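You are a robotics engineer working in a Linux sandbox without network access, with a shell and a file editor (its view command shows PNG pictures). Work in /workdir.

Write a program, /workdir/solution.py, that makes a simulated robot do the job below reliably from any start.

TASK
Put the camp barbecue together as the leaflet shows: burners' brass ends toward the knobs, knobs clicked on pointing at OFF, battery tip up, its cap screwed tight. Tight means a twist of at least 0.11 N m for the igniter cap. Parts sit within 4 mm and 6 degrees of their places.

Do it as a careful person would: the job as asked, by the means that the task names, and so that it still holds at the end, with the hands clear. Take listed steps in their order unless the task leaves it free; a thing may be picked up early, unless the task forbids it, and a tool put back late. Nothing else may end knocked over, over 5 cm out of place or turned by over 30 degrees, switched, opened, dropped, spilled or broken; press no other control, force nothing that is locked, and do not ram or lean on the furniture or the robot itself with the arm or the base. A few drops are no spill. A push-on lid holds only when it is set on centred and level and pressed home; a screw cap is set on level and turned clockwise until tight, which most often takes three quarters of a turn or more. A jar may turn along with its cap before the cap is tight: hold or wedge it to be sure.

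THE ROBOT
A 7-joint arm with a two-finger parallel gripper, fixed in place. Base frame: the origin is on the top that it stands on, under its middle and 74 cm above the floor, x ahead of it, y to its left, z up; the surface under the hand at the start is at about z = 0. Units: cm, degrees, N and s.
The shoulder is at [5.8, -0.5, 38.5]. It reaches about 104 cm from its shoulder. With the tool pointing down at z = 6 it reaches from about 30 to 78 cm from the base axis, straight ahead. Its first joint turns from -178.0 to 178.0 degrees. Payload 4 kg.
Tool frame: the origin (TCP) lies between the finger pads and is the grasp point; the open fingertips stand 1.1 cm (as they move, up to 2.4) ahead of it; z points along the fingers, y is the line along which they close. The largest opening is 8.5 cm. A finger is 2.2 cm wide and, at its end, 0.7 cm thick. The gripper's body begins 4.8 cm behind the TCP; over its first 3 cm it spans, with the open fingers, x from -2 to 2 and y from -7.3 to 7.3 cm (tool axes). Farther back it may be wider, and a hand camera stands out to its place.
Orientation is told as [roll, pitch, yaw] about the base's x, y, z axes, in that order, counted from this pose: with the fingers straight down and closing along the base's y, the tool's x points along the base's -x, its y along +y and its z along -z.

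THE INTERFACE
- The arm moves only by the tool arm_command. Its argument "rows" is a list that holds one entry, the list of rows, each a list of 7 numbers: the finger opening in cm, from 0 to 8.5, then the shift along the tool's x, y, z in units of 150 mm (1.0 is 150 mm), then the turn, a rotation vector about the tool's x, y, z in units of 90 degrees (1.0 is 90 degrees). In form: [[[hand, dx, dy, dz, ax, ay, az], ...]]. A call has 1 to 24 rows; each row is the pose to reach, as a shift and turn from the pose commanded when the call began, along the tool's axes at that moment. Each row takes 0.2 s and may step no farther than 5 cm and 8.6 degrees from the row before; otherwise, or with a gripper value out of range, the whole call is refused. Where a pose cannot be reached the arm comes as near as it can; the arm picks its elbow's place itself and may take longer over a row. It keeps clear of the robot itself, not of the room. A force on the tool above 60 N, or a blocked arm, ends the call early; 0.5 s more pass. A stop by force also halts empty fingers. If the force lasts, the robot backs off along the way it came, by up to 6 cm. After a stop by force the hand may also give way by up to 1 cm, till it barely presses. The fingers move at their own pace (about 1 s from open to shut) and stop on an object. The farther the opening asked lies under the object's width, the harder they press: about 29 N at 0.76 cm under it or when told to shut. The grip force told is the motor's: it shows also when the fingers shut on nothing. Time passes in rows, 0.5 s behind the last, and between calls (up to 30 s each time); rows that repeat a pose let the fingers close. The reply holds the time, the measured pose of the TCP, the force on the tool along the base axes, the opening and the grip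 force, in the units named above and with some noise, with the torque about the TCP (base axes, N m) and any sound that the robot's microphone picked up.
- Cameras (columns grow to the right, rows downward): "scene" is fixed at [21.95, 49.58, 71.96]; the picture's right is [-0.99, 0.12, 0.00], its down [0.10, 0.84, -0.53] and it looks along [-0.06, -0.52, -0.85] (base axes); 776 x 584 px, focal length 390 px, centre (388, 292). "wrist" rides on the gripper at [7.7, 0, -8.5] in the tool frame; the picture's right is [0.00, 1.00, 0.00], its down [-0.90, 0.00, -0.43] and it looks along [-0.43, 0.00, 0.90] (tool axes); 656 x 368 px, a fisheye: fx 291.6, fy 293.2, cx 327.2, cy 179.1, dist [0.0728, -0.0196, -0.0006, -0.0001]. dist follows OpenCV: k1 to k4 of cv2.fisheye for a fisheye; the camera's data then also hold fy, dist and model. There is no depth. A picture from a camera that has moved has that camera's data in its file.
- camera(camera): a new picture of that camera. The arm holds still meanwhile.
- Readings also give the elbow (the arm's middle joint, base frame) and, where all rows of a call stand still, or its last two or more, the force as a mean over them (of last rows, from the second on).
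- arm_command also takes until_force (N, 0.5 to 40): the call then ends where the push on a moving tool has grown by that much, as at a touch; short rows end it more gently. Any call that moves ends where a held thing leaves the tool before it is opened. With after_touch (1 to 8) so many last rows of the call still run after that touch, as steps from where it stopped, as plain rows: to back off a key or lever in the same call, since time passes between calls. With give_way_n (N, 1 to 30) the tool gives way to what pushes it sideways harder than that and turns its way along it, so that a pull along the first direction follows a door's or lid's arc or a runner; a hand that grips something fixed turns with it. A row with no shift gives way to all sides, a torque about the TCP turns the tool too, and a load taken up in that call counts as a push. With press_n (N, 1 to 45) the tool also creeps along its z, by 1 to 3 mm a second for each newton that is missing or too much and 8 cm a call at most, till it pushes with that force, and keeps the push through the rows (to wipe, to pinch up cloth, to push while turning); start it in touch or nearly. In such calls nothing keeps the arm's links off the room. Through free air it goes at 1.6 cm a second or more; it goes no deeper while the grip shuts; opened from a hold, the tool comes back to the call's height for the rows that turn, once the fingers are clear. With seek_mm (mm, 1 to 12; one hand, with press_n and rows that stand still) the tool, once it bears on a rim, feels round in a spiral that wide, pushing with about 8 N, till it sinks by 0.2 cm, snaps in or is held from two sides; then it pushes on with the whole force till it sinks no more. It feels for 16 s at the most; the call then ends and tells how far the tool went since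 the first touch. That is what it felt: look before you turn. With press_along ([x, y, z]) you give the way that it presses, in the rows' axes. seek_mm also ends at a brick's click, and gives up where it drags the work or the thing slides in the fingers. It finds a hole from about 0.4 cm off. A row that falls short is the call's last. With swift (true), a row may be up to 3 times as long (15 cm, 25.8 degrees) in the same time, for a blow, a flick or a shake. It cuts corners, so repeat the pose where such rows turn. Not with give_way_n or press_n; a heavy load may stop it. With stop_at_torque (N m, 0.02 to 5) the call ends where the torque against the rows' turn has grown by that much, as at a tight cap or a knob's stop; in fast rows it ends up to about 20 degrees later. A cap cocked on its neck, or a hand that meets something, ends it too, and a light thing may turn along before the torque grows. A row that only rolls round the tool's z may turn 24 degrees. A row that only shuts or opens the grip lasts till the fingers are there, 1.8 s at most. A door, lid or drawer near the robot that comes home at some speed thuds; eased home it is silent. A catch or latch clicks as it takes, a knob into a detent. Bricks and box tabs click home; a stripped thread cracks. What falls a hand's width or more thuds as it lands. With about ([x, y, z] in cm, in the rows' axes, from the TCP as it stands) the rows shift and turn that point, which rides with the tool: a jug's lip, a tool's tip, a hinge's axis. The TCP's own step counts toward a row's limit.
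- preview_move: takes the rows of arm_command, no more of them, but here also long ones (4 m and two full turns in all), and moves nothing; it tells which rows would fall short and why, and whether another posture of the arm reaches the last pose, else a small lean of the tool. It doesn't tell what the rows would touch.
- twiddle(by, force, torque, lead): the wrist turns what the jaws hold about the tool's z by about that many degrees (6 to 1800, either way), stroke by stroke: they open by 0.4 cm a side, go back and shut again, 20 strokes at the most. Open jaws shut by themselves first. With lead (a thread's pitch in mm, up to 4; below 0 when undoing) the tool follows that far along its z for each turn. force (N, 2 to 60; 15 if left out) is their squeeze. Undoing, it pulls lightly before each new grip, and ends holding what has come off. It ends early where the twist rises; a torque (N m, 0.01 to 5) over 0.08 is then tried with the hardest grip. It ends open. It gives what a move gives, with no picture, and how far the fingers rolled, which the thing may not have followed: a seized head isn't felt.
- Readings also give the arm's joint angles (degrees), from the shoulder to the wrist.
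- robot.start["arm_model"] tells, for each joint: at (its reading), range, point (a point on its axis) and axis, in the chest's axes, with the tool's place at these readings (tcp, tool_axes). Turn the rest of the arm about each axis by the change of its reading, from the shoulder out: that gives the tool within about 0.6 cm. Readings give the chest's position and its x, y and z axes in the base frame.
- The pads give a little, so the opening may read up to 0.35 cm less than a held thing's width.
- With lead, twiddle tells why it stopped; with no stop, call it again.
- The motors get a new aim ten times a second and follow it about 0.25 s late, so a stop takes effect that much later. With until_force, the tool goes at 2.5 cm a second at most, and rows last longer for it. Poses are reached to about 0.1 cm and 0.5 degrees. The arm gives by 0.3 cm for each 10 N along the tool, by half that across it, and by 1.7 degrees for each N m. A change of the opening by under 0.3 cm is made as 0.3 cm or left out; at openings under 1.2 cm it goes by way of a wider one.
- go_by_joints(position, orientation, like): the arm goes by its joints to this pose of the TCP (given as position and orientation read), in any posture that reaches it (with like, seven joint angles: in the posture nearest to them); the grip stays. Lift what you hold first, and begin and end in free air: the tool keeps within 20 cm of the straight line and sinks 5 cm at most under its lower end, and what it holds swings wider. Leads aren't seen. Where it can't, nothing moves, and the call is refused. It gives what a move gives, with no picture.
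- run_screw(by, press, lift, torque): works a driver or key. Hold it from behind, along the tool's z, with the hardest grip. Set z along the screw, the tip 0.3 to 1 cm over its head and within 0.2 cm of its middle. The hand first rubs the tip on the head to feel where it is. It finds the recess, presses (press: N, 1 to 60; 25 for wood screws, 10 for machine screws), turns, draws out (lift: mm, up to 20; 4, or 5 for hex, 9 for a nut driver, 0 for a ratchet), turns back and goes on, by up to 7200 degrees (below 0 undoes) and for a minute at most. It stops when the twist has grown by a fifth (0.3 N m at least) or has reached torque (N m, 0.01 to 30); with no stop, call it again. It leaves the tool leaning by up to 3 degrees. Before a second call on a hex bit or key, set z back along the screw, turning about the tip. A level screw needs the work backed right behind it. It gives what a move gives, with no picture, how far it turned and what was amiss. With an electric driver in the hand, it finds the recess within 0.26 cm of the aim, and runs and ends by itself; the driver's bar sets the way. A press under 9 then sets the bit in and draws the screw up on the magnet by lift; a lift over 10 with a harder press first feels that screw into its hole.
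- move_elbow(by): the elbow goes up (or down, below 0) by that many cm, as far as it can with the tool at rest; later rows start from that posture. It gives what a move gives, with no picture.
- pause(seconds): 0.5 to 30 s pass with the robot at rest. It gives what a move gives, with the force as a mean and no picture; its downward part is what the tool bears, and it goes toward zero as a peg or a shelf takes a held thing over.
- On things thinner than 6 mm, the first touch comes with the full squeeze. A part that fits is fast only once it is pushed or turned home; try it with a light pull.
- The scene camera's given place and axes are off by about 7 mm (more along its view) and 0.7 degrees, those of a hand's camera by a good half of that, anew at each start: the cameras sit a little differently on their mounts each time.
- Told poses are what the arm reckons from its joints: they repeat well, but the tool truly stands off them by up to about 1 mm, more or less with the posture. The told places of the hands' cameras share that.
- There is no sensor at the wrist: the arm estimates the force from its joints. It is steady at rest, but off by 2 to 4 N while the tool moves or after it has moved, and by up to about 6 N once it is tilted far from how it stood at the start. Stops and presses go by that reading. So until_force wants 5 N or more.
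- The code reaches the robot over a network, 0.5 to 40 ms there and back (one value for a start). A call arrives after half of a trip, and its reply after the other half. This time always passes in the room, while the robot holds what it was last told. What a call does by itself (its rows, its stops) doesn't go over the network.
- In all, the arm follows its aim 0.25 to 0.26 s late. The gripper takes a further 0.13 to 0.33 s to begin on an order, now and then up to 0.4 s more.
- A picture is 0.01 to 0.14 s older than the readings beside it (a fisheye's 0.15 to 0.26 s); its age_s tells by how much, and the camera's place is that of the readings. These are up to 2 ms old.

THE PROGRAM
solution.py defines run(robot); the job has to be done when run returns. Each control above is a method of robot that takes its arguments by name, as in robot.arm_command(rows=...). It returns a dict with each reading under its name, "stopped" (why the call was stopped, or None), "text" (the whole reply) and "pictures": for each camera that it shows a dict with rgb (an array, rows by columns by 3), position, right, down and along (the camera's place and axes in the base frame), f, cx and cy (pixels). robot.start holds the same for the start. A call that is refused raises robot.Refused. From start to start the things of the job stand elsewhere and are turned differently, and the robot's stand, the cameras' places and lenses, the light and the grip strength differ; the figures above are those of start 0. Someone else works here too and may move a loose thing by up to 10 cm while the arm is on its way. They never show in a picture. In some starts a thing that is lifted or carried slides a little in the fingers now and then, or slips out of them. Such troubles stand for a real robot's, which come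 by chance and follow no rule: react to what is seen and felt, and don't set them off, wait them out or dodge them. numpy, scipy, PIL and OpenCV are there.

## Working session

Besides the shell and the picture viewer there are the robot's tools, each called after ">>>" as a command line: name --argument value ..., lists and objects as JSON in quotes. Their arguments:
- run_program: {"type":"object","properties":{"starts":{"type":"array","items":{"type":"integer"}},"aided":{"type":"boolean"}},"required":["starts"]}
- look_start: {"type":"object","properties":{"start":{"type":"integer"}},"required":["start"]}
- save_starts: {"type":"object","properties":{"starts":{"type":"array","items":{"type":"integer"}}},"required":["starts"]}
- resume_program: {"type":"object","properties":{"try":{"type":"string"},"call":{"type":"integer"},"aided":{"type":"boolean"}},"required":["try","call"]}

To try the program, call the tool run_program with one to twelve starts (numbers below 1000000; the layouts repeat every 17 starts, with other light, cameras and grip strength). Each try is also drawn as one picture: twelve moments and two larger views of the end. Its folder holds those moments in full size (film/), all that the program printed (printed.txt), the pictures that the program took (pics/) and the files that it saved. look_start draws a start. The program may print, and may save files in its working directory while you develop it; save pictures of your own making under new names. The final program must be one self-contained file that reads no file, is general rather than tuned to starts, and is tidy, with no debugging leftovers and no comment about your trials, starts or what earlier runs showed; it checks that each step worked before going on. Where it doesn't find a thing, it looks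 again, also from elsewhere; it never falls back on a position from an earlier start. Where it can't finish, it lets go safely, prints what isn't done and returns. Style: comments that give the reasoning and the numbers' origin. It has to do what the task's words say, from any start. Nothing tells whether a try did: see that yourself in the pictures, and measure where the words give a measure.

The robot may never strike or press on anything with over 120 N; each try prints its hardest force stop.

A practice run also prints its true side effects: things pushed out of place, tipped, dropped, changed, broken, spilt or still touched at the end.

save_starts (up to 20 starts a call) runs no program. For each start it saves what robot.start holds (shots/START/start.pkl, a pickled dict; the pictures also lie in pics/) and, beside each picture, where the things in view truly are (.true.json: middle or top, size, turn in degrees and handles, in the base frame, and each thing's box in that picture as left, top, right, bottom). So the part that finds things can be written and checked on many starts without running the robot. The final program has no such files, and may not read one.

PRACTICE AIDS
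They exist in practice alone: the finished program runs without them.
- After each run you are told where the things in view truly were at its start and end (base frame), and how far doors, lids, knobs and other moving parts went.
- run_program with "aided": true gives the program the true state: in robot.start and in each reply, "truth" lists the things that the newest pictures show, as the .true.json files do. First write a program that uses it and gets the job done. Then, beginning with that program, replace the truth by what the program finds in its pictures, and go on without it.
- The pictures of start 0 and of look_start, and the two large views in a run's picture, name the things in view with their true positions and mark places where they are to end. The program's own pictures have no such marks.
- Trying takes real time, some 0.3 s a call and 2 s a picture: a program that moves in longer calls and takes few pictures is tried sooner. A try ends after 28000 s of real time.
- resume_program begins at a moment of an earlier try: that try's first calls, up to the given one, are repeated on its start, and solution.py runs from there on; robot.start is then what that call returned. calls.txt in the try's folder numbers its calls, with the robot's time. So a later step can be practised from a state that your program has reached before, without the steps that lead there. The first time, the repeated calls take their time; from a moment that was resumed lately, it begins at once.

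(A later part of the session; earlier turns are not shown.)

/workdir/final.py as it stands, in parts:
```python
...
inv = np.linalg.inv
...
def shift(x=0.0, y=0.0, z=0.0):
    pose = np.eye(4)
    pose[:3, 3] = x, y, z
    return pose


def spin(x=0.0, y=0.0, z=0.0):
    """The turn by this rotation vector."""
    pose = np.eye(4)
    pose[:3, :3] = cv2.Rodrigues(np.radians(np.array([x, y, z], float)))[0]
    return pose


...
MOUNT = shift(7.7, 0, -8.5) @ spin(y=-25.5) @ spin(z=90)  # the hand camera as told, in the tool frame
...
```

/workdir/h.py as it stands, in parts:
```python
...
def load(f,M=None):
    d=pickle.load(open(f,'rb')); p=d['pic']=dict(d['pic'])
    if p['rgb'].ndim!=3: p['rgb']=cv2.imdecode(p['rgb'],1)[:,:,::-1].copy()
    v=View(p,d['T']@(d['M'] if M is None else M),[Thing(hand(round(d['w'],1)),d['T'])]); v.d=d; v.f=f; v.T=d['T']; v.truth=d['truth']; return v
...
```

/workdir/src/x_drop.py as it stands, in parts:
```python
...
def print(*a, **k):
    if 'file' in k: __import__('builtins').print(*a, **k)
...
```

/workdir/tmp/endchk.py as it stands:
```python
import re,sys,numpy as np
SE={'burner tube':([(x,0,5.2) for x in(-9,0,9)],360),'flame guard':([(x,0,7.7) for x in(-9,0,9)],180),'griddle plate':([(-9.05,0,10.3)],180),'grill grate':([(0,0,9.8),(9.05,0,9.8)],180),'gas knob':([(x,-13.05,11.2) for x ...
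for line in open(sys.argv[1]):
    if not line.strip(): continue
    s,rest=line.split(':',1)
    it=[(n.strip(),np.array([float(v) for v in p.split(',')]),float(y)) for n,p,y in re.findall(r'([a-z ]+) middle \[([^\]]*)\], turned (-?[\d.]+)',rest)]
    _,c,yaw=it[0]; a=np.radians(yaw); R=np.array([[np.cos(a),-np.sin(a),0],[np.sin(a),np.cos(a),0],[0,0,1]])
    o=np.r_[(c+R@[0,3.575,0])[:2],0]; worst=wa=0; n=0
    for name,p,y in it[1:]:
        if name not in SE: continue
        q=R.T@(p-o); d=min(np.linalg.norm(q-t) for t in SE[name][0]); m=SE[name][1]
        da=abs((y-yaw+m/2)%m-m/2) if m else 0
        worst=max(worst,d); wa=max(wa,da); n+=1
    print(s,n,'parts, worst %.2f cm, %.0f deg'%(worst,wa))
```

View /workdir/tmp/v.png

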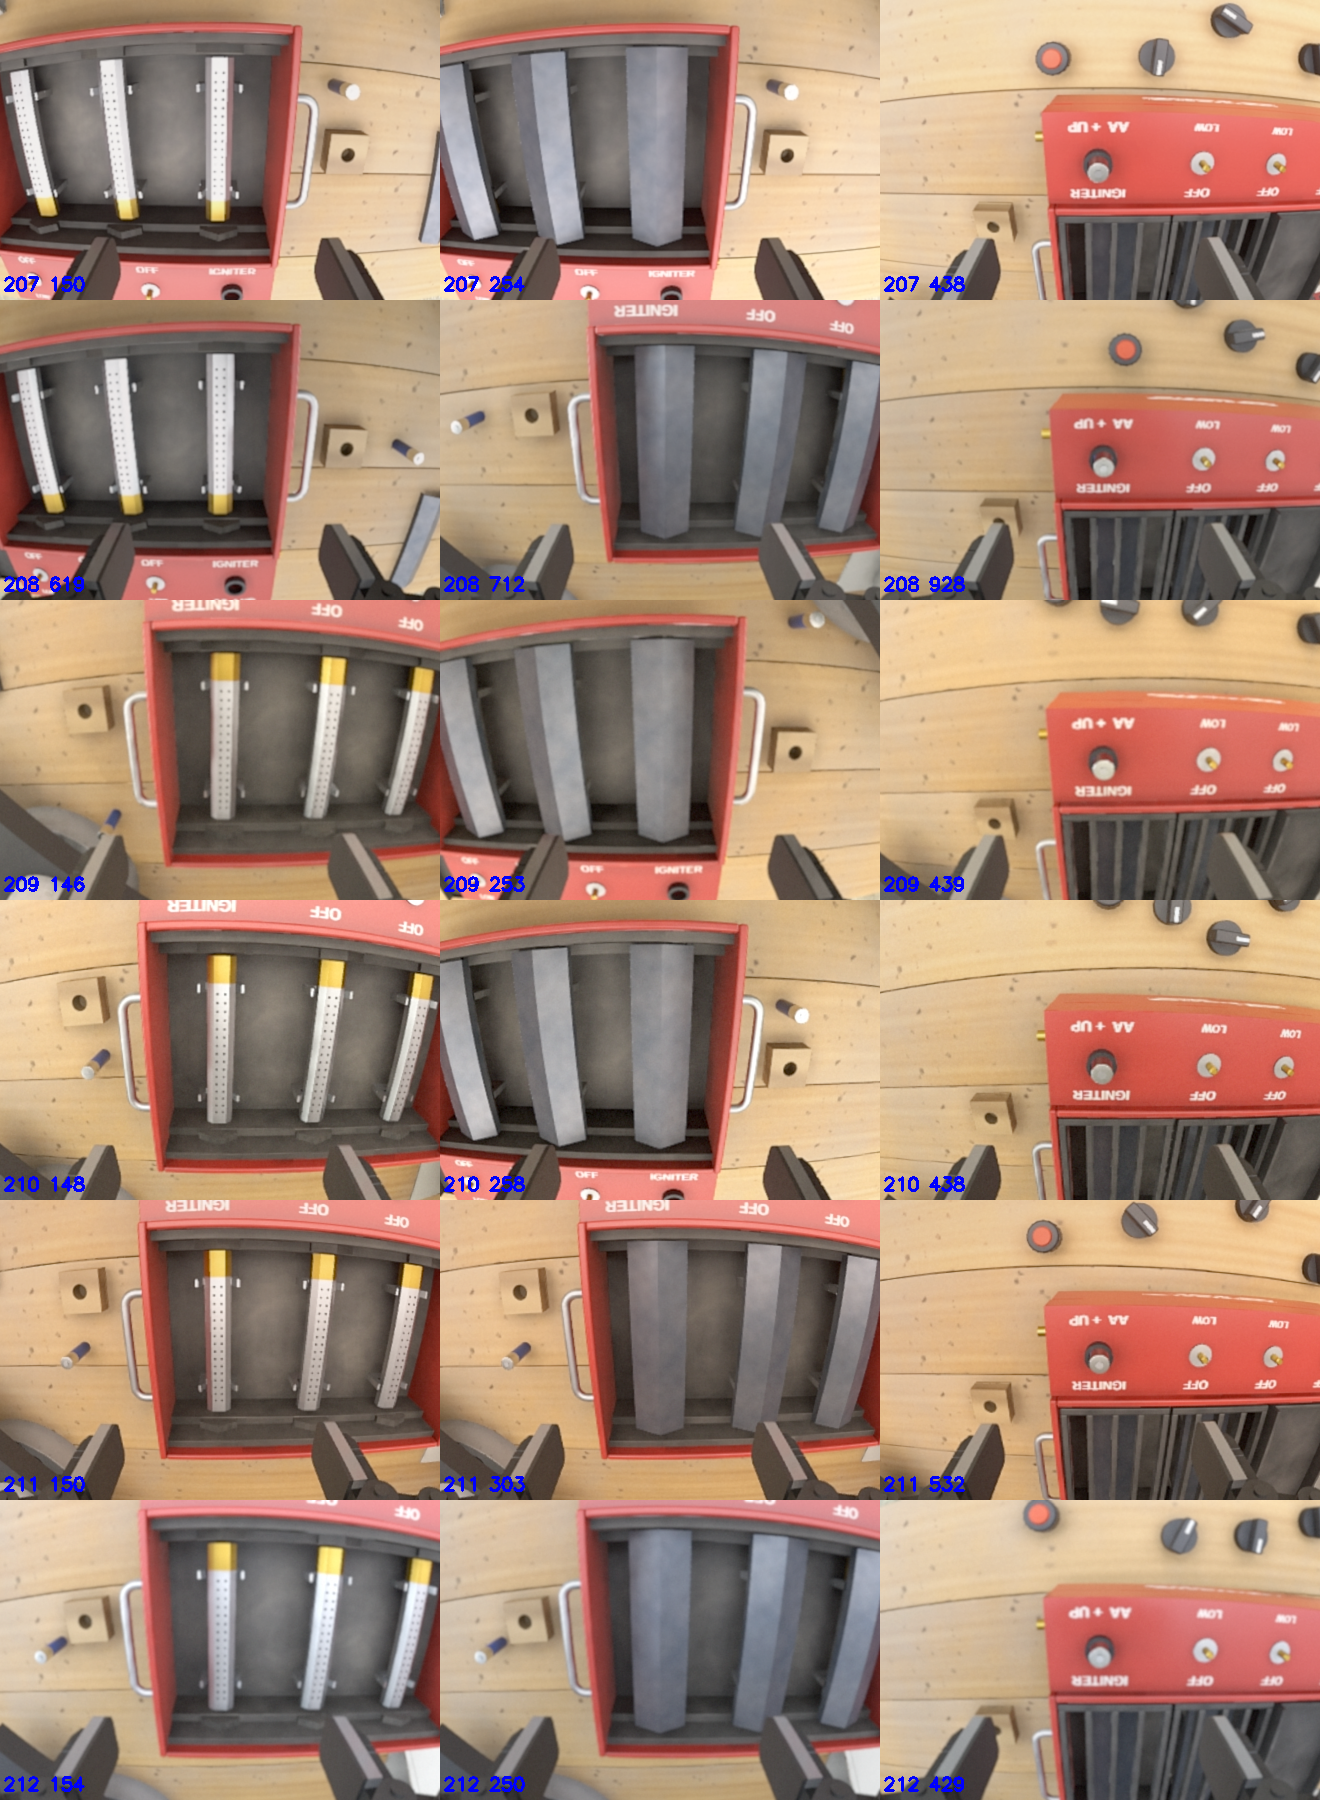

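>>> run_program --starts '[213,214,215,216,217]'

```text
start 213: the program ran to its end; ended at 1353 s after 786 calls; force stops 0; side effects: none; picture: runs/043_start213/film.png
truly, at the start (base frame, cm): camp barbecue middle [44.7, -0.7, 5.5], turned 137.0 degrees; burner tube middle [41.4, 25.1, 0.8], turned 136.0 degrees; burner tube middle [36.4, 26.5, 0.8], turned 137.0 degrees; burner tube middle [36.0, 33.8, 0.8], turned 141.0 degrees; flame guard middle [26.4, 34.4, 1.1], turned 141.0 degrees; flame guard middle [18.3, 38.7, 1.1], turned 126.0 degrees; flame guard middle [4.1, 43.2, 1.1], turned -69.0 degrees; griddle plate middle [72.5, -6.7, 1.1], turned 135.0 degrees; grill grate middle [79.4, -22.3, 0.6], turned -29.0 degrees; grill grate middle [95.3, -30.9, 0.6], turned -67.0 degrees; igniter battery middle [22.6, 17.7, 2.5], turned 105.0 degrees; gas knob middle [66.4, 3.5, 1.4], turned 46.0 degrees; gas knob middle [63.4, 15.4, 1.4], turned 70.0 degrees; gas knob middle [55.9, 16.8, 1.4], turned 167.0 degrees; igniter cap middle [47.3, 21.9, 1.5], turned 46.0 degrees; battery block middle [30.0, 16.6, 1.1], turned 135.0 degrees
truly, at the end (base frame, cm): camp barbecue middle [44.7, -0.7, 5.5], turned 137.0 degrees; burner tube middle [48.9, -9.4, 5.2], turned 137.0 degrees; flame guard middle [42.3, -3.3, 7.7], turned 137.0 degrees; flame guard middle [35.7, 2.7, 7.7], turned -43.0 degrees; griddle plate middle [48.9, -9.4, 10.3], turned -43.0 degrees; grill grate middle [42.3, -3.3, 9.8], turned -43.0 degrees; grill grate middle [35.7, 2.8, 9.8], turned -43.0 degrees; gas knob middle [49.4, 7.9, 11.2], turned 139.0 degrees; gas knob middle [54.1, 3.5, 11.2], turned 137.0 degrees; gas knob middle [58.9, -0.9, 11.2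], turned 137.0 degrees; igniter cap middle [43.6, 13.3, 11.2], turned 49.0 degrees; battery block middle [30.0, 16.6, 1.1], turned 135.0 degrees
Looking again, since the flame guard is no longer where it lay
Looking again, since the knob does not go into its seat
The barbecue is put together.

start 214: the program ran to its end; ended at 1419 s after 788 calls; force stops 0; side effects: none; picture: runs/043_start214/film.png
truly, at the start (base frame, cm): camp barbecue middle [37.6, -8.8, 5.5], turned 133.0 degrees; burner tube middle [36.4, 20.9, 0.8], turned 138.0 degrees; burner tube middle [32.3, 24.6, 0.8], turned 134.0 degrees; burner tube middle [26.3, 26.1, 0.8], turned 130.0 degrees; flame guard middle [21.4, 30.0, 1.1], turned 134.0 degrees; flame guard middle [13.6, 33.5, 1.1], turned 127.0 degrees; flame guard middle [1.9, 39.6, 1.1], turned 104.0 degrees; griddle plate middle [65.0, -15.4, 1.1], turned 136.0 degrees; grill grate middle [71.3, -27.7, 0.6], turned 151.0 degrees; grill grate middle [85.9, -40.0, 0.6], turned -159.0 degrees; igniter battery middle [28.0, 12.5, 2.5], turned 34.0 degrees; gas knob middle [56.2, 0.9, 1.4], turned -39.0 degrees; gas knob middle [44.4, 9.7, 1.4], turned 133.0 degrees; gas knob middle [39.3, 15.0, 1.4], turned 139.0 degrees; igniter cap middle [45.9, 19.8, 1.5], turned 136.0 degrees
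truly, at the end (base frame, cm): camp barbecue middle [37.6, -8.8, 5.5], turned 133.0 degrees; flame guard middle [35.0, -11.3, 7.7], turned 134.0 degrees; flame guard middle [28.8, -4.8, 7.7], turned 134.0 degrees; griddle plate middle [41.2, -17.9, 10.3], turned 133.0 degrees; grill grate middle [35.1, -11.3, 9.8], turned 134.0 degrees; grill grate middle [28.8, -4.7, 9.8], turned -47.0 degrees; gas knob middle [51.7, -9.9, 11.2], turned 133.0 degrees; gas knob middle [47.2, -5.2, 11.2], turned 133.0 degrees; gas knob middle [42.7, -0.5, 11.2], turned 133.0 degrees; igniter cap middle [37.4, 5.2, 11.2], turned -126.0 degrees; battery block middle [23.0, 9.6, 1.1], turned 135.0 degrees
Looking again, since stopped in row 9: the held thing left the tool; the commanded pose is now the measured one
Looking again, since stopped in row 9: the held thing left the tool; the commanded pose is now the measured one
Looking again, since the fingers did not close on the knob
The barbecue is put together.

start 215: the program ran to its end; ended at 912 s after 514 calls; force stops 0; side effects: none; picture: runs/043_start215/film.png
truly, at the start (base frame, cm): camp barbecue middle [46.6, 0.3, 5.5], turned 135.0 degrees; burner tube middle [41.3, 24.4, 0.8], turned 137.0 degrees; burner tube middle [38.3, 29.3, 0.8], turned 139.0 degrees; burner tube middle [32.8, 31.6, 0.8], turned 131.0 degrees; flame guard middle [27.5, 35.4, 1.1], turned 128.0 degrees; flame guard middle [24.0, 41.8, 1.1], turned 135.0 degrees; flame guard middle [18.8, 55.9, 1.1], turned 23.0 degrees; griddle plate middle [73.2, -5.9, 1.1], turned 134.0 degrees; grill grate middle [78.7, -16.7, 0.6], turned 132.0 degrees; grill grate middle [90.6, -32.5, 0.6], turned 78.0 degrees; igniter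 battery middle [26.3, 9.4, 2.5], turned -104.0 degrees; gas knob middle [69.5, 8.2, 1.4], turned 13.0 degrees; gas knob middle [61.2, 10.4, 1.4], turned 153.0 degrees; gas knob middle [58.5, 16.9, 1.4], turned 159.0 degrees; igniter cap middle [48.5, 21.8, 1.5], turned 45.0 degrees; battery block middle [30.0, 16.6, 1.1], turned 135.0 degrees
truly, at the end (base frame, cm): camp barbecue middle [46.6, 0.3, 5.5], turned 135.0 degrees; burner tube middle [50.4, -8.5, 5.2], turned 135.0 degrees; flame guard middle [44.1, -2.2, 7.7], turned 135.0 degrees; flame guard middle [37.7, 4.2, 7.7], turned -45.0 degrees; griddle plate middle [50.4, -8.6, 10.3], turned -45.0 degrees; grill grate middle [44.1, -2.4, 9.8], turned 134.0 degrees; grill grate middle [37.7, 4.2, 9.8], turned 134.0 degrees; gas knob middle [51.6, 8.7, 11.2], turned 134.0 degrees; gas knob middle [60.7, -0.5, 11.2], turned 134.0 degrees; gas knob middle [56.2, 4.1, 11.2], turned 135.0 degrees; igniter cap middle [46.1, 14.3, 11.2], turned 47.0 degrees; battery block middle [30.0, 16.6, 1.1], turned 135.0 degrees
The barbecue is put together.

start 216: the program ran to its end; ended at 1000 s after 562 calls; force stops 0; side effects: none; picture: runs/043_start216/film.png
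truly, at the start (base frame, cm): camp barbecue middle [41.1, -4.9, 5.5], turned 137.0 degrees; burner tube middle [32.6, 17.2, 0.8], turned 134.0 degrees; burner tube middle [31.7, 22.9, 0.8], turned 138.0 degrees; burner tube middle [28.2, 27.7, 0.8], turned 122.0 degrees; flame guard middle [22.6, 32.0, 1.1], turned 137.0 degrees; flame guard middle [13.0, 35.7, 1.1], turned 138.0 degrees; flame guard middle [4.7, 44.7, 1.1], turned -49.0 degrees; griddle plate middle [67.1, -13.2, 1.1], turned 134.0 degrees; grill grate middle [73.8, -22.1, 0.6], turned 135.0 degrees; grill grate middle [80.1, -39.6, 0.6], turned 101.0 degrees; igniter battery middle [18.4, -6.1, 2.5], turned -68.0 degrees; gas knob middle [63.8, -2.6, 1.4], turned 114.0 degrees; gas knob middle [57.9, 2.8, 1.4], turned 149.0 degrees; gas knob middle [49.4, 12.6, 1.4], turned 46.0 degrees; igniter cap middle [55.1, 10.2, 1.5], turned 114.0 degrees; battery block middle [23.0, 9.6, 1.1], turned 135.0 degrees
truly, at the end (base frame, cm): camp barbecue middle [41.1, -4.9, 5.5], turned 137.0 degrees; burner tube middle [38.7, -7.5, 5.2], turned 137.0 degrees; flame guard middle [45.2, -13.7, 7.7], turned 137.0 degrees; flame guard middle [38.6, -7.5, 7.7], turned 137.0 degrees; flame guard middle [32.2, -1.3, 7.7], turned -43.0 degrees; griddle plate middle [45.3, -13.7, 10.3], turned -43.0 degrees; grill grate middle [38.6, -7.6, 9.8], turned 137.0 degrees; grill grate middle [32.1, -1.3, 9.8], turned 137.0 degrees; gas knob middle [50.5, -0.7, 11.2], turned 137.0 degrees; gas knob middle [55.2, -5.2, 11.2], turned 137.0 degrees; gas knob middle [45.8, 3.7, 11.2], turned 139.0 degrees; igniter cap middle [40.1, 9.1, 11.2], turned 178.0 degrees; battery block middle [23.0, 9.6, 1.1], turned 135.0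 degrees
Looking again, since the flame guard is no longer where it lay
The barbecue is put together.

start 217: the program ran to its end; ended at 902 s after 515 calls; force stops 0; side effects: none; picture: runs/043_start217/film.png
truly, at the start (base frame, cm): camp barbecue middle [37.7, -6.3, 5.5], turned 134.0 degrees; burner tube middle [39.8, 28.8, 0.8], turned 43.0 degrees; burner tube middle [31.8, 21.7, 0.8], turned -56.0 degrees; burner tube middle [24.5, 23.4, 0.8], turned 137.0 degrees; flame guard middle [16.9, 24.4, 1.1], turned 137.0 degrees; flame guard middle [9.1, 30.8, 1.1], turned 123.0 degrees; flame guard middle [5.1, 41.5, 1.1], turned -31.0 degrees; griddle plate middle [64.3, -13.7, 1.1], turned 130.0 degrees; grill grate middle [74.1, -21.4, 0.6], turned 144.0 degrees; grill grate middle [87.7, -38.0, 0.6], turned -96.0 degrees; igniter battery middle [18.8, 13.2, 2.5], turned 147.0 degrees; gas knob middle [58.9, -2.9, 1.4], turned 167.0 degrees; gas knob middle [57.2, 7.4, 1.4], turned -37.0 degrees; gas knob middle [53.5, 2.7, 1.4], turned -47.0 degrees; igniter cap middle [45.8, 13.2, 1.5], turned 155.0 degrees; battery block middle [23.0, 9.6, 1.1], turned 135.0 degrees
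truly, at the end (base frame, cm): camp barbecue middle [37.7, -6.3, 5.5], turned 134.0 degrees; flame guard middle [28.9, -2.2, 7.7], turned 134.0 degrees; flame guard middle [35.1, -8.7, 7.7], turned -46.0 degrees; griddle plate middle [41.4, -15.2, 10.3], turned -46.0 degrees; grill grate middle [35.2, -8.8, 9.8], turned 134.0 degrees; grill grate middle [28.9, -2.3, 9.8], turned 134.0 degrees; gas knob middle [42.8, 2.1, 11.2], turned 134.0 degrees; gas knob middle [51.8, -7.2, 11.2], turned 134.0 degrees; gas knob middle [47.3, -2.5, 11.2], turned 134.0 degrees; igniter cap middle [37.4, 7.7, 11.2], turned -173.0 degrees; battery block middle [23.0, 9.6, 1.1], turned 135.0 degrees
The barbecue is put together.
```

```bash
cd /workdir; cat > tmp/pl.py <<'EOF'
import sys,re,glob,json; sys.path.insert(0,'/workdir')
from final import *
R=sys.argv[1]; x,y,yaw=map(float,sys.argv[2:5]); B=shift(x,y)@spin(z=yaw)@shift(y=3.575); out=[]
for f in sorted(glob.glob(R+'/pics/*_wrist.json'),key=lambda f:int(f.split('/')[-1].split('_')[0])):
    d=json.load(open(f)); P=np.eye(4); P[:3]=np.transpose([d[k] for k in('right','down','along','position')]); T=inv(B)@P@inv(MOUNT)
    n=int(f.split('/')[-1].split('_')[0])
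    if int(sys.argv[5])<=n<=int(sys.argv[6]) and T[2,3]<29: out.append(f'{n}:{T[0,3]:.0f},{T[1,3]:.0f},{T[2,3]:.0f}')
print(' '.join(out))
EOF
python tmp/pl.py runs/042_start208 47.1 1.8 135 0 630
```

```text
20:5,-4,24 25:0,-9,21 58:26,-13,6 72:-9,-5,16 88:-9,0,21 94:32,-16,6 125:5,-4,24 130:0,-8,21 158:29,-11,23 161:26,-19,23 166:34,-22,23 172:37,-14,23 175:32,-11,18 180:29,-19,18 184:37,-22,18 190:40,-14,18 197:20,-21,6 208:0,-7,16 222:0,0,21 250:5,-5,24 255:0,-8,21 282:32,-11,18 285:29,-19,18 289:38,-22,18 295:40,-13,18 330:5,-4,24 335:0,-8,21 361:32,-10,18 364:29,-18,18 368:36,-22,18 374:40,-14,18 399:6,-5,24 402:1,-9,21 425:33,-10,18 429:29,-18,18 433:36,-22,18 438:40,-15,18 461:19,-13,22 464:16,-21,22 467:24,-24,22 473:27,-16,22 494:20,-11,18 498:18,-19,18 502:26,-22,18 507:28,-14,18 513:23,-16,6 537:5,-4,24 542:0,-8,21 567:20,-11,18 570:18,-20,18 575:26,-21,18 581:28,-13,18 589:23,-16,6 605:9,5,16 619:9,0,21 625:39,-16,6
```

```bash
cd /workdir; cat > tmp/e43.txt <<'EOF'
213: camp barbecue middle [44.7, -0.7, 5.5], turned 137.0 degrees; burner tube middle [48.9, -9.4, 5.2], turned 137.0 degrees; flame guard middle [42.3, -3.3, 7.7], turned 137.0 degrees; flame guard middle [35.7, 2.7, 7.7], turned -43.0 degrees; griddle plate middle [48.9, -9.4, 10.3], turned -43.0 degrees; grill grate middle [42.3, -3.3, 9.8], turned -43.0 degrees; grill grate middle [35.7, 2.8, 9.8], turned -43.0 degrees; gas knob middle [49.4, 7.9, 11.2], turned 139.0 degrees; gas knob middle [54.1, 3.5, 11.2], turned 137.0 degrees; gas knob middle [58.9, -0.9, 11.2], turned 137.0 degrees; igniter cap middle [43.6, 13.3, 11.2], turned 49.0 degrees
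214: camp barbecue middle [37.6, -8.8, 5.5], turned 133.0 degrees; flame guard middle [35.0, -11.3, 7.7], turned 134.0 degrees; flame guard middle [28.8, -4.8, 7.7], turned 134.0 degrees; griddle plate middle [41.2, -17.9, 10.3], turned 133.0 degrees; grill grate middle [35.1, -11.3, 9.8], turned 134.0 degrees; grill grate middle [28.8, -4.7, 9.8], turned -47.0 degrees; gas knob middle [51.7, -9.9, 11.2], turned 133.0 degrees; gas knob middle [47.2, -5.2, 11.2], turned 133.0 degrees; gas knob middle [42.7, -0.5, 11.2], turned 133.0 degrees; igniter cap middle [37.4, 5.2, 11.2], turned -126.0 degrees
215: camp barbecue middle [46.6, 0.3, 5.5], turned 135.0 degrees; burner tube middle [50.4, -8.5, 5.2], turned 135.0 degrees; flame guard middle [44.1, -2.2, 7.7], turned 135.0 degrees; flame guard middle [37.7, 4.2, 7.7], turned -45.0 degrees; griddle plate middle [50.4, -8.6, 10.3], turned -45.0 degrees; grill grate middle [44.1, -2.4, 9.8], turned 134.0 degrees; grill grate middle [37.7, 4.2, 9.8], turned 134.0 degrees; gas knob middle [51.6, 8.7, 11.2], turned 134.0 degrees; gas knob middle [60.7, -0.5, 11.2], turned 134.0 degrees; gas knob middle [56.2, 4.1, 11.2], turned 135.0 degrees; igniter cap middle [46.1, 14.3, 11.2], turned 47.0 degrees
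216: camp barbecue middle [41.1, -4.9, 5.5], turned 137.0 degrees; burner tube middle [38.7, -7.5, 5.2], turned 137.0 degrees; flame guard middle [45.2, -13.7, 7.7], turned 137.0 degrees; flame guard middle [38.6, -7.5, 7.7], turned 137.0 degrees; flame guard middle [32.2, -1.3, 7.7], turned -43.0 degrees; griddle plate middle [45.3, -13.7, 10.3], turned -43.0 degrees; grill grate middle [38.6, -7.6, 9.8], turned 137.0 degrees; grill grate middle [32.1, -1.3, 9.8], turned 137.0 degrees; gas knob middle [50.5, -0.7, 11.2], turned 137.0 degrees; gas knob middle [55.2, -5.2, 11.2], turned 137.0 degrees; gas knob middle [45.8, 3.7, 11.2], turned 139.0 degrees; igniter cap middle [40.1, 9.1, 11.2], turned 178.0 degrees
217: camp barbecue middle [37.7, -6.3, 5.5], turned 134.0 degrees; flame guard middle [28.9, -2.2, 7.7], turned 134.0 degrees; flame guard middle [35.1, -8.7, 7.7], turned -46.0 degrees; griddle plate middle [41.4, -15.2, 10.3], turned -46.0 degrees; grill grate middle [35.2, -8.8, 9.8], turned 134.0 degrees; grill grate middle [28.9, -2.3, 9.8], turned 134.0 degrees; gas knob middle [42.8, 2.1, 11.2], turned 134.0 degrees; gas knob middle [51.8, -7.2, 11.2], turned 134.0 degrees; gas knob middle [47.3, -2.5, 11.2], turned 134.0 degrees; igniter cap middle [37.4, 7.7, 11.2], turned -173.0 degrees
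EOF
export OMP_NUM_THREADS=1 OPENBLAS_NUM_THREADS=1; python tmp/endchk.py tmp/e43.txt; python tmp/hid2.py tmp/e43.txt; python tmp/hid.py tmp/e43.txt >/dev/null; python tmp/pl.py runs/043_start213 44.7 -0.7 137 540 900;  python tmp/pl.py runs/043_start214 37.6 -8.8 133 440 900
```

```text
213 10 parts, worst 0.13 cm, 2 deg
214 9 parts, worst 0.15 cm, 1 deg
215 10 parts, worst 0.17 cm, 1 deg
216 11 parts, worst 0.14 cm, 2 deg
217 9 parts, worst 0.11 cm, 0 deg
213 0.23/-2(0.3) 0.02/-0(0.7) 0.07/0(0.8) 0.04/0(0.4) 0.04/0(0.5) 0.07/0(0.4)
214 0.09/-0(0.7) 0.07/-0(0.6) 0.04/-0(0.9) 0.04/-0(0.3) 0.03/0(0.4) 0.06/0(0.5)
215 0.34/-2(0.4) 0.26/-2(0.4) 0.17/-2(0.4) 0.08/-0(0.4) 0.03/0(0.4) 0.09/-0(0.4)
216 0.04/-0(0.7) 0.05/0(0.7) 0.10/-0(0.8) 0.06/-0(0.3) 0.07/0(0.4) 0.17/0(0.5)
217 0.04/-0(0.6) 0.06/0(0.7) 0.06/0(0.7) 0.03/0(0.5) 0.08/0(0.3) 0.04/-0(0.4)
547:10,-13,21 552:14,-22,7 562:10,-13,16 579:10,-13,21 586:4,-24,7 595:-10,-13,17 609:-10,-13,21 614:-3,-28,7 624:-4,-13,17 637:-4,-13,21 643:-13,-21,6 653:3,-13,16 664:3,-13,16 675:3,-13,15 688:3,-13,15 700:3,-13,15 712:3,-13,15 725:3,-13,15 737:3,-13,15 770:5,-4,24 774:0,-9,21 798:-16,-16,18 801:-18,-24,18 806:-10,-27,18 811:-8,-19,18 816:-12,-22,6 827:3,-13,16 842:3,-13,21
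451:0,0,21 461:59,-11,6 477:9,-0,15 490:9,0,21 496:-19,-20,7 507:-5,-5,16 520:-9,0,21 525:-37,-15,6 537:0,-5,15 550:0,0,21 578:5,-4,24 582:0,-8,21 610:-37,-11,6 623:9,0,15 637:9,0,21 643:22,-12,9 653:10,-13,18 666:10,-13,21 672:15,-29,7 682:10,-13,16 700:10,-13,21 706:9,-21,7 730:5,-4,24 735:0,-8,21 762:-6,-24,7 773:-10,-13,17 786:-10,-13,21 793:2,-23,7 803:-4,-13,17 816:-4,-13,21 821:14,-21,7 832:3,-13,17 845:3,-13,21
```

View /workdir/tmp/v.png

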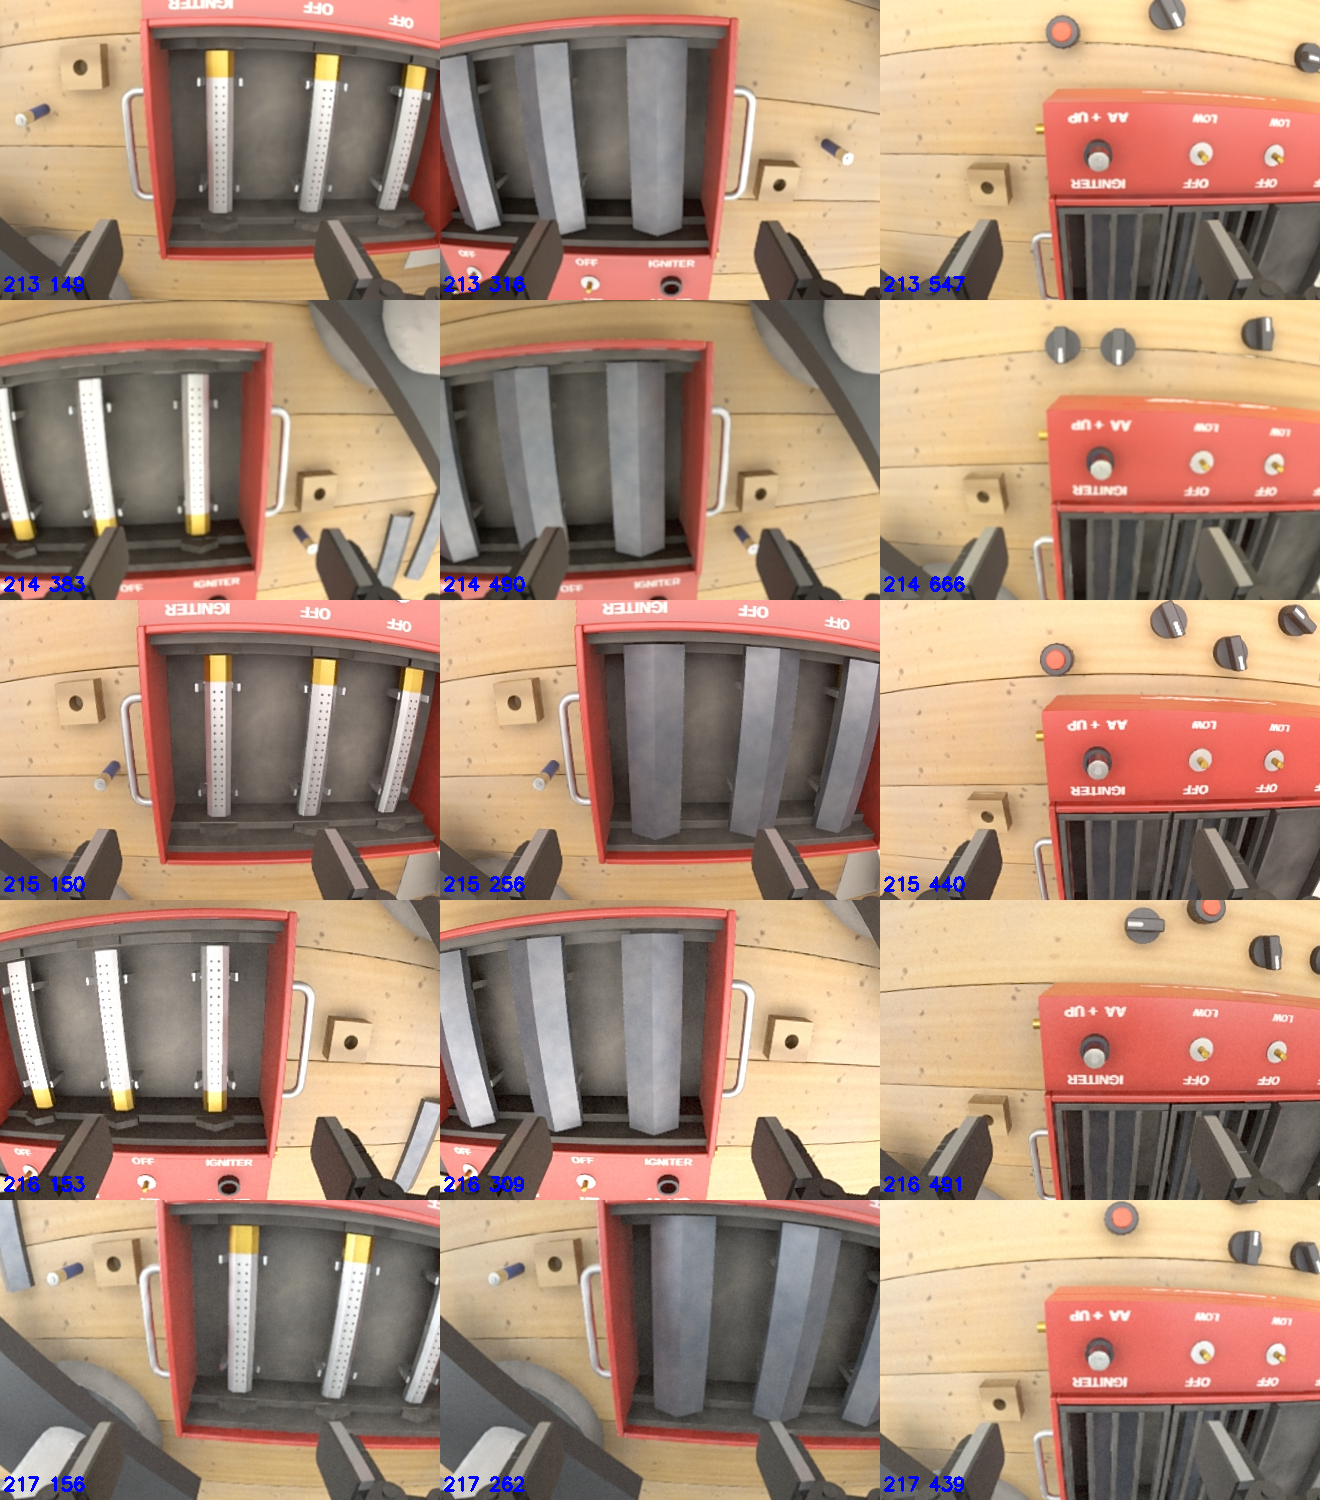

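```bash
cd /workdir; python - <<'EOF'
import cv2,numpy as np
L=[('043_start213',643),('043_start213',653),('043_start213',737),('043_start213',816),('043_start213',827),('043_start214',706),('043_start214',762),('042_start208',282),('042_start208',361),('042_start208',425),('042_start208',513),('042_start208',589)]
ims=[]
for r,n in L:
    im=cv2.imread(f'runs/{r}/pics/{n:03d}_wrist.png')[:,88:568]; im=np.uint8(255*(im/255.)**.75)
    ims.append(cv2.putText(im.copy(),f'{r[-3:]} {n}',(3,20),0,.6,(255,0,0),2))
cv2.imwrite('tmp/v.png',np.vstack([np.hstack(ims[i:i+3]) for i in range(0,12,3)]))
EOF
sed -n '585,625p' runs/043_start213/calls.txt | tr '\n' ';'
```

```text
585 1037.9 s arm_command;586 1041.6 s arm_command;587 1042.7 s pause;588 1042.7 s camera;589 1043.6 s arm_command;590 1044.6 s pause;591 1045.3 s arm_command;592 1047.4 s arm_command;593 1048.2 s arm_command;594 1049.8 s arm_command;595 1052.0 s arm_command;596 1056.4 s arm_command;597 1057.4 s pause;598 1057.5 s camera;599 1058.3 s arm_command;600 1059.2 s arm_command;601 1060.2 s pause;602 1061.0 s arm_command;603 1063.3 s arm_command;604 1065.0 s arm_command;605 1066.8 s arm_command;606 1068.5 s arm_command;607 1070.0 s arm_command;608 1071.1 s pause;609 1071.1 s camera;610 1071.9 s arm_command;611 1072.8 s arm_command;612 1073.8 s pause;613 1074.6 s arm_command;614 1077.3 s arm_command;615 1079.0 s arm_command;616 1080.8 s arm_command;617 1082.3 s arm_command;618 1083.8 s arm_command;619 1084.8 s pause;620 1084.9 s camera;621 1085.7 s arm_command;622 1086.6 s arm_command;623 1087.6 s pause;624 1088.4 s arm_command;625 1090.0 s arm_command;
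```

View /workdir/tmp/v.png

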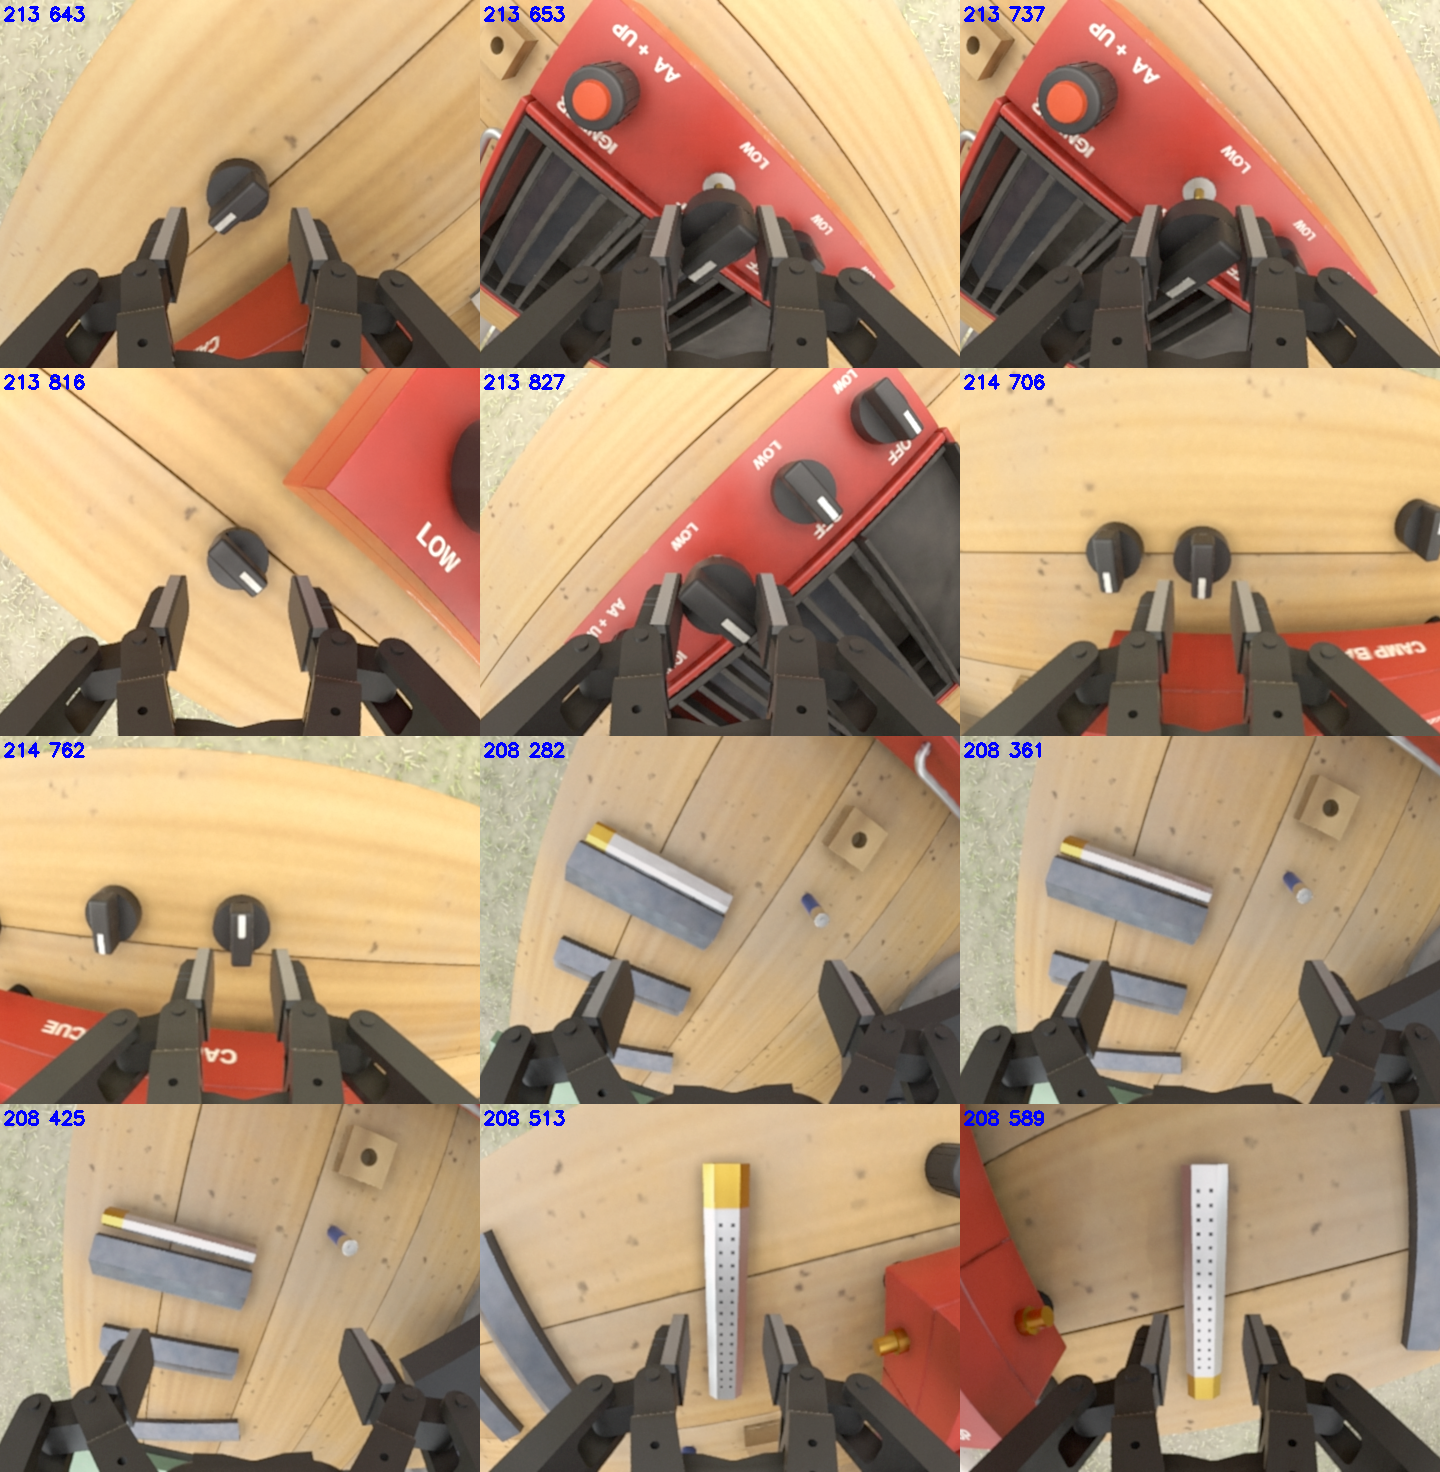

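```bash
cd /workdir; cmp solution.py runs/043_start217/solution.py && cmp solution.py runs/041_start201/solution.py && echo same; awk 'length>110' solution.py | wc -l; grep -n -i -E '#.*(start [0-9]|trial|earlier run|debug|todo)' solution.py; grep -n 'print(' solution.py; ls tmp | grep -i -E 'leaf' ; ls pics | head; python - <<'EOF'
import cv2
im=cv2.imread('runs/043_start215/film/00_0s.png'); print(im.shape)
im=cv2.imread('start0/pics/000_scene.png'); print(im.shape)
EOF
```

```text
same
0
1712:                print(f"Looking again, since {setback}")
1721:        print("The barbecue is put together.")
1723:        print("Not done: " + ", ".join(kind.name for kind, _ in STEPS[done:]))
1727:        print(f"The hand may not be clear, since {setback}")
leaf.png
leaf.py
(400, 640, 3)
(584, 776, 3)
```

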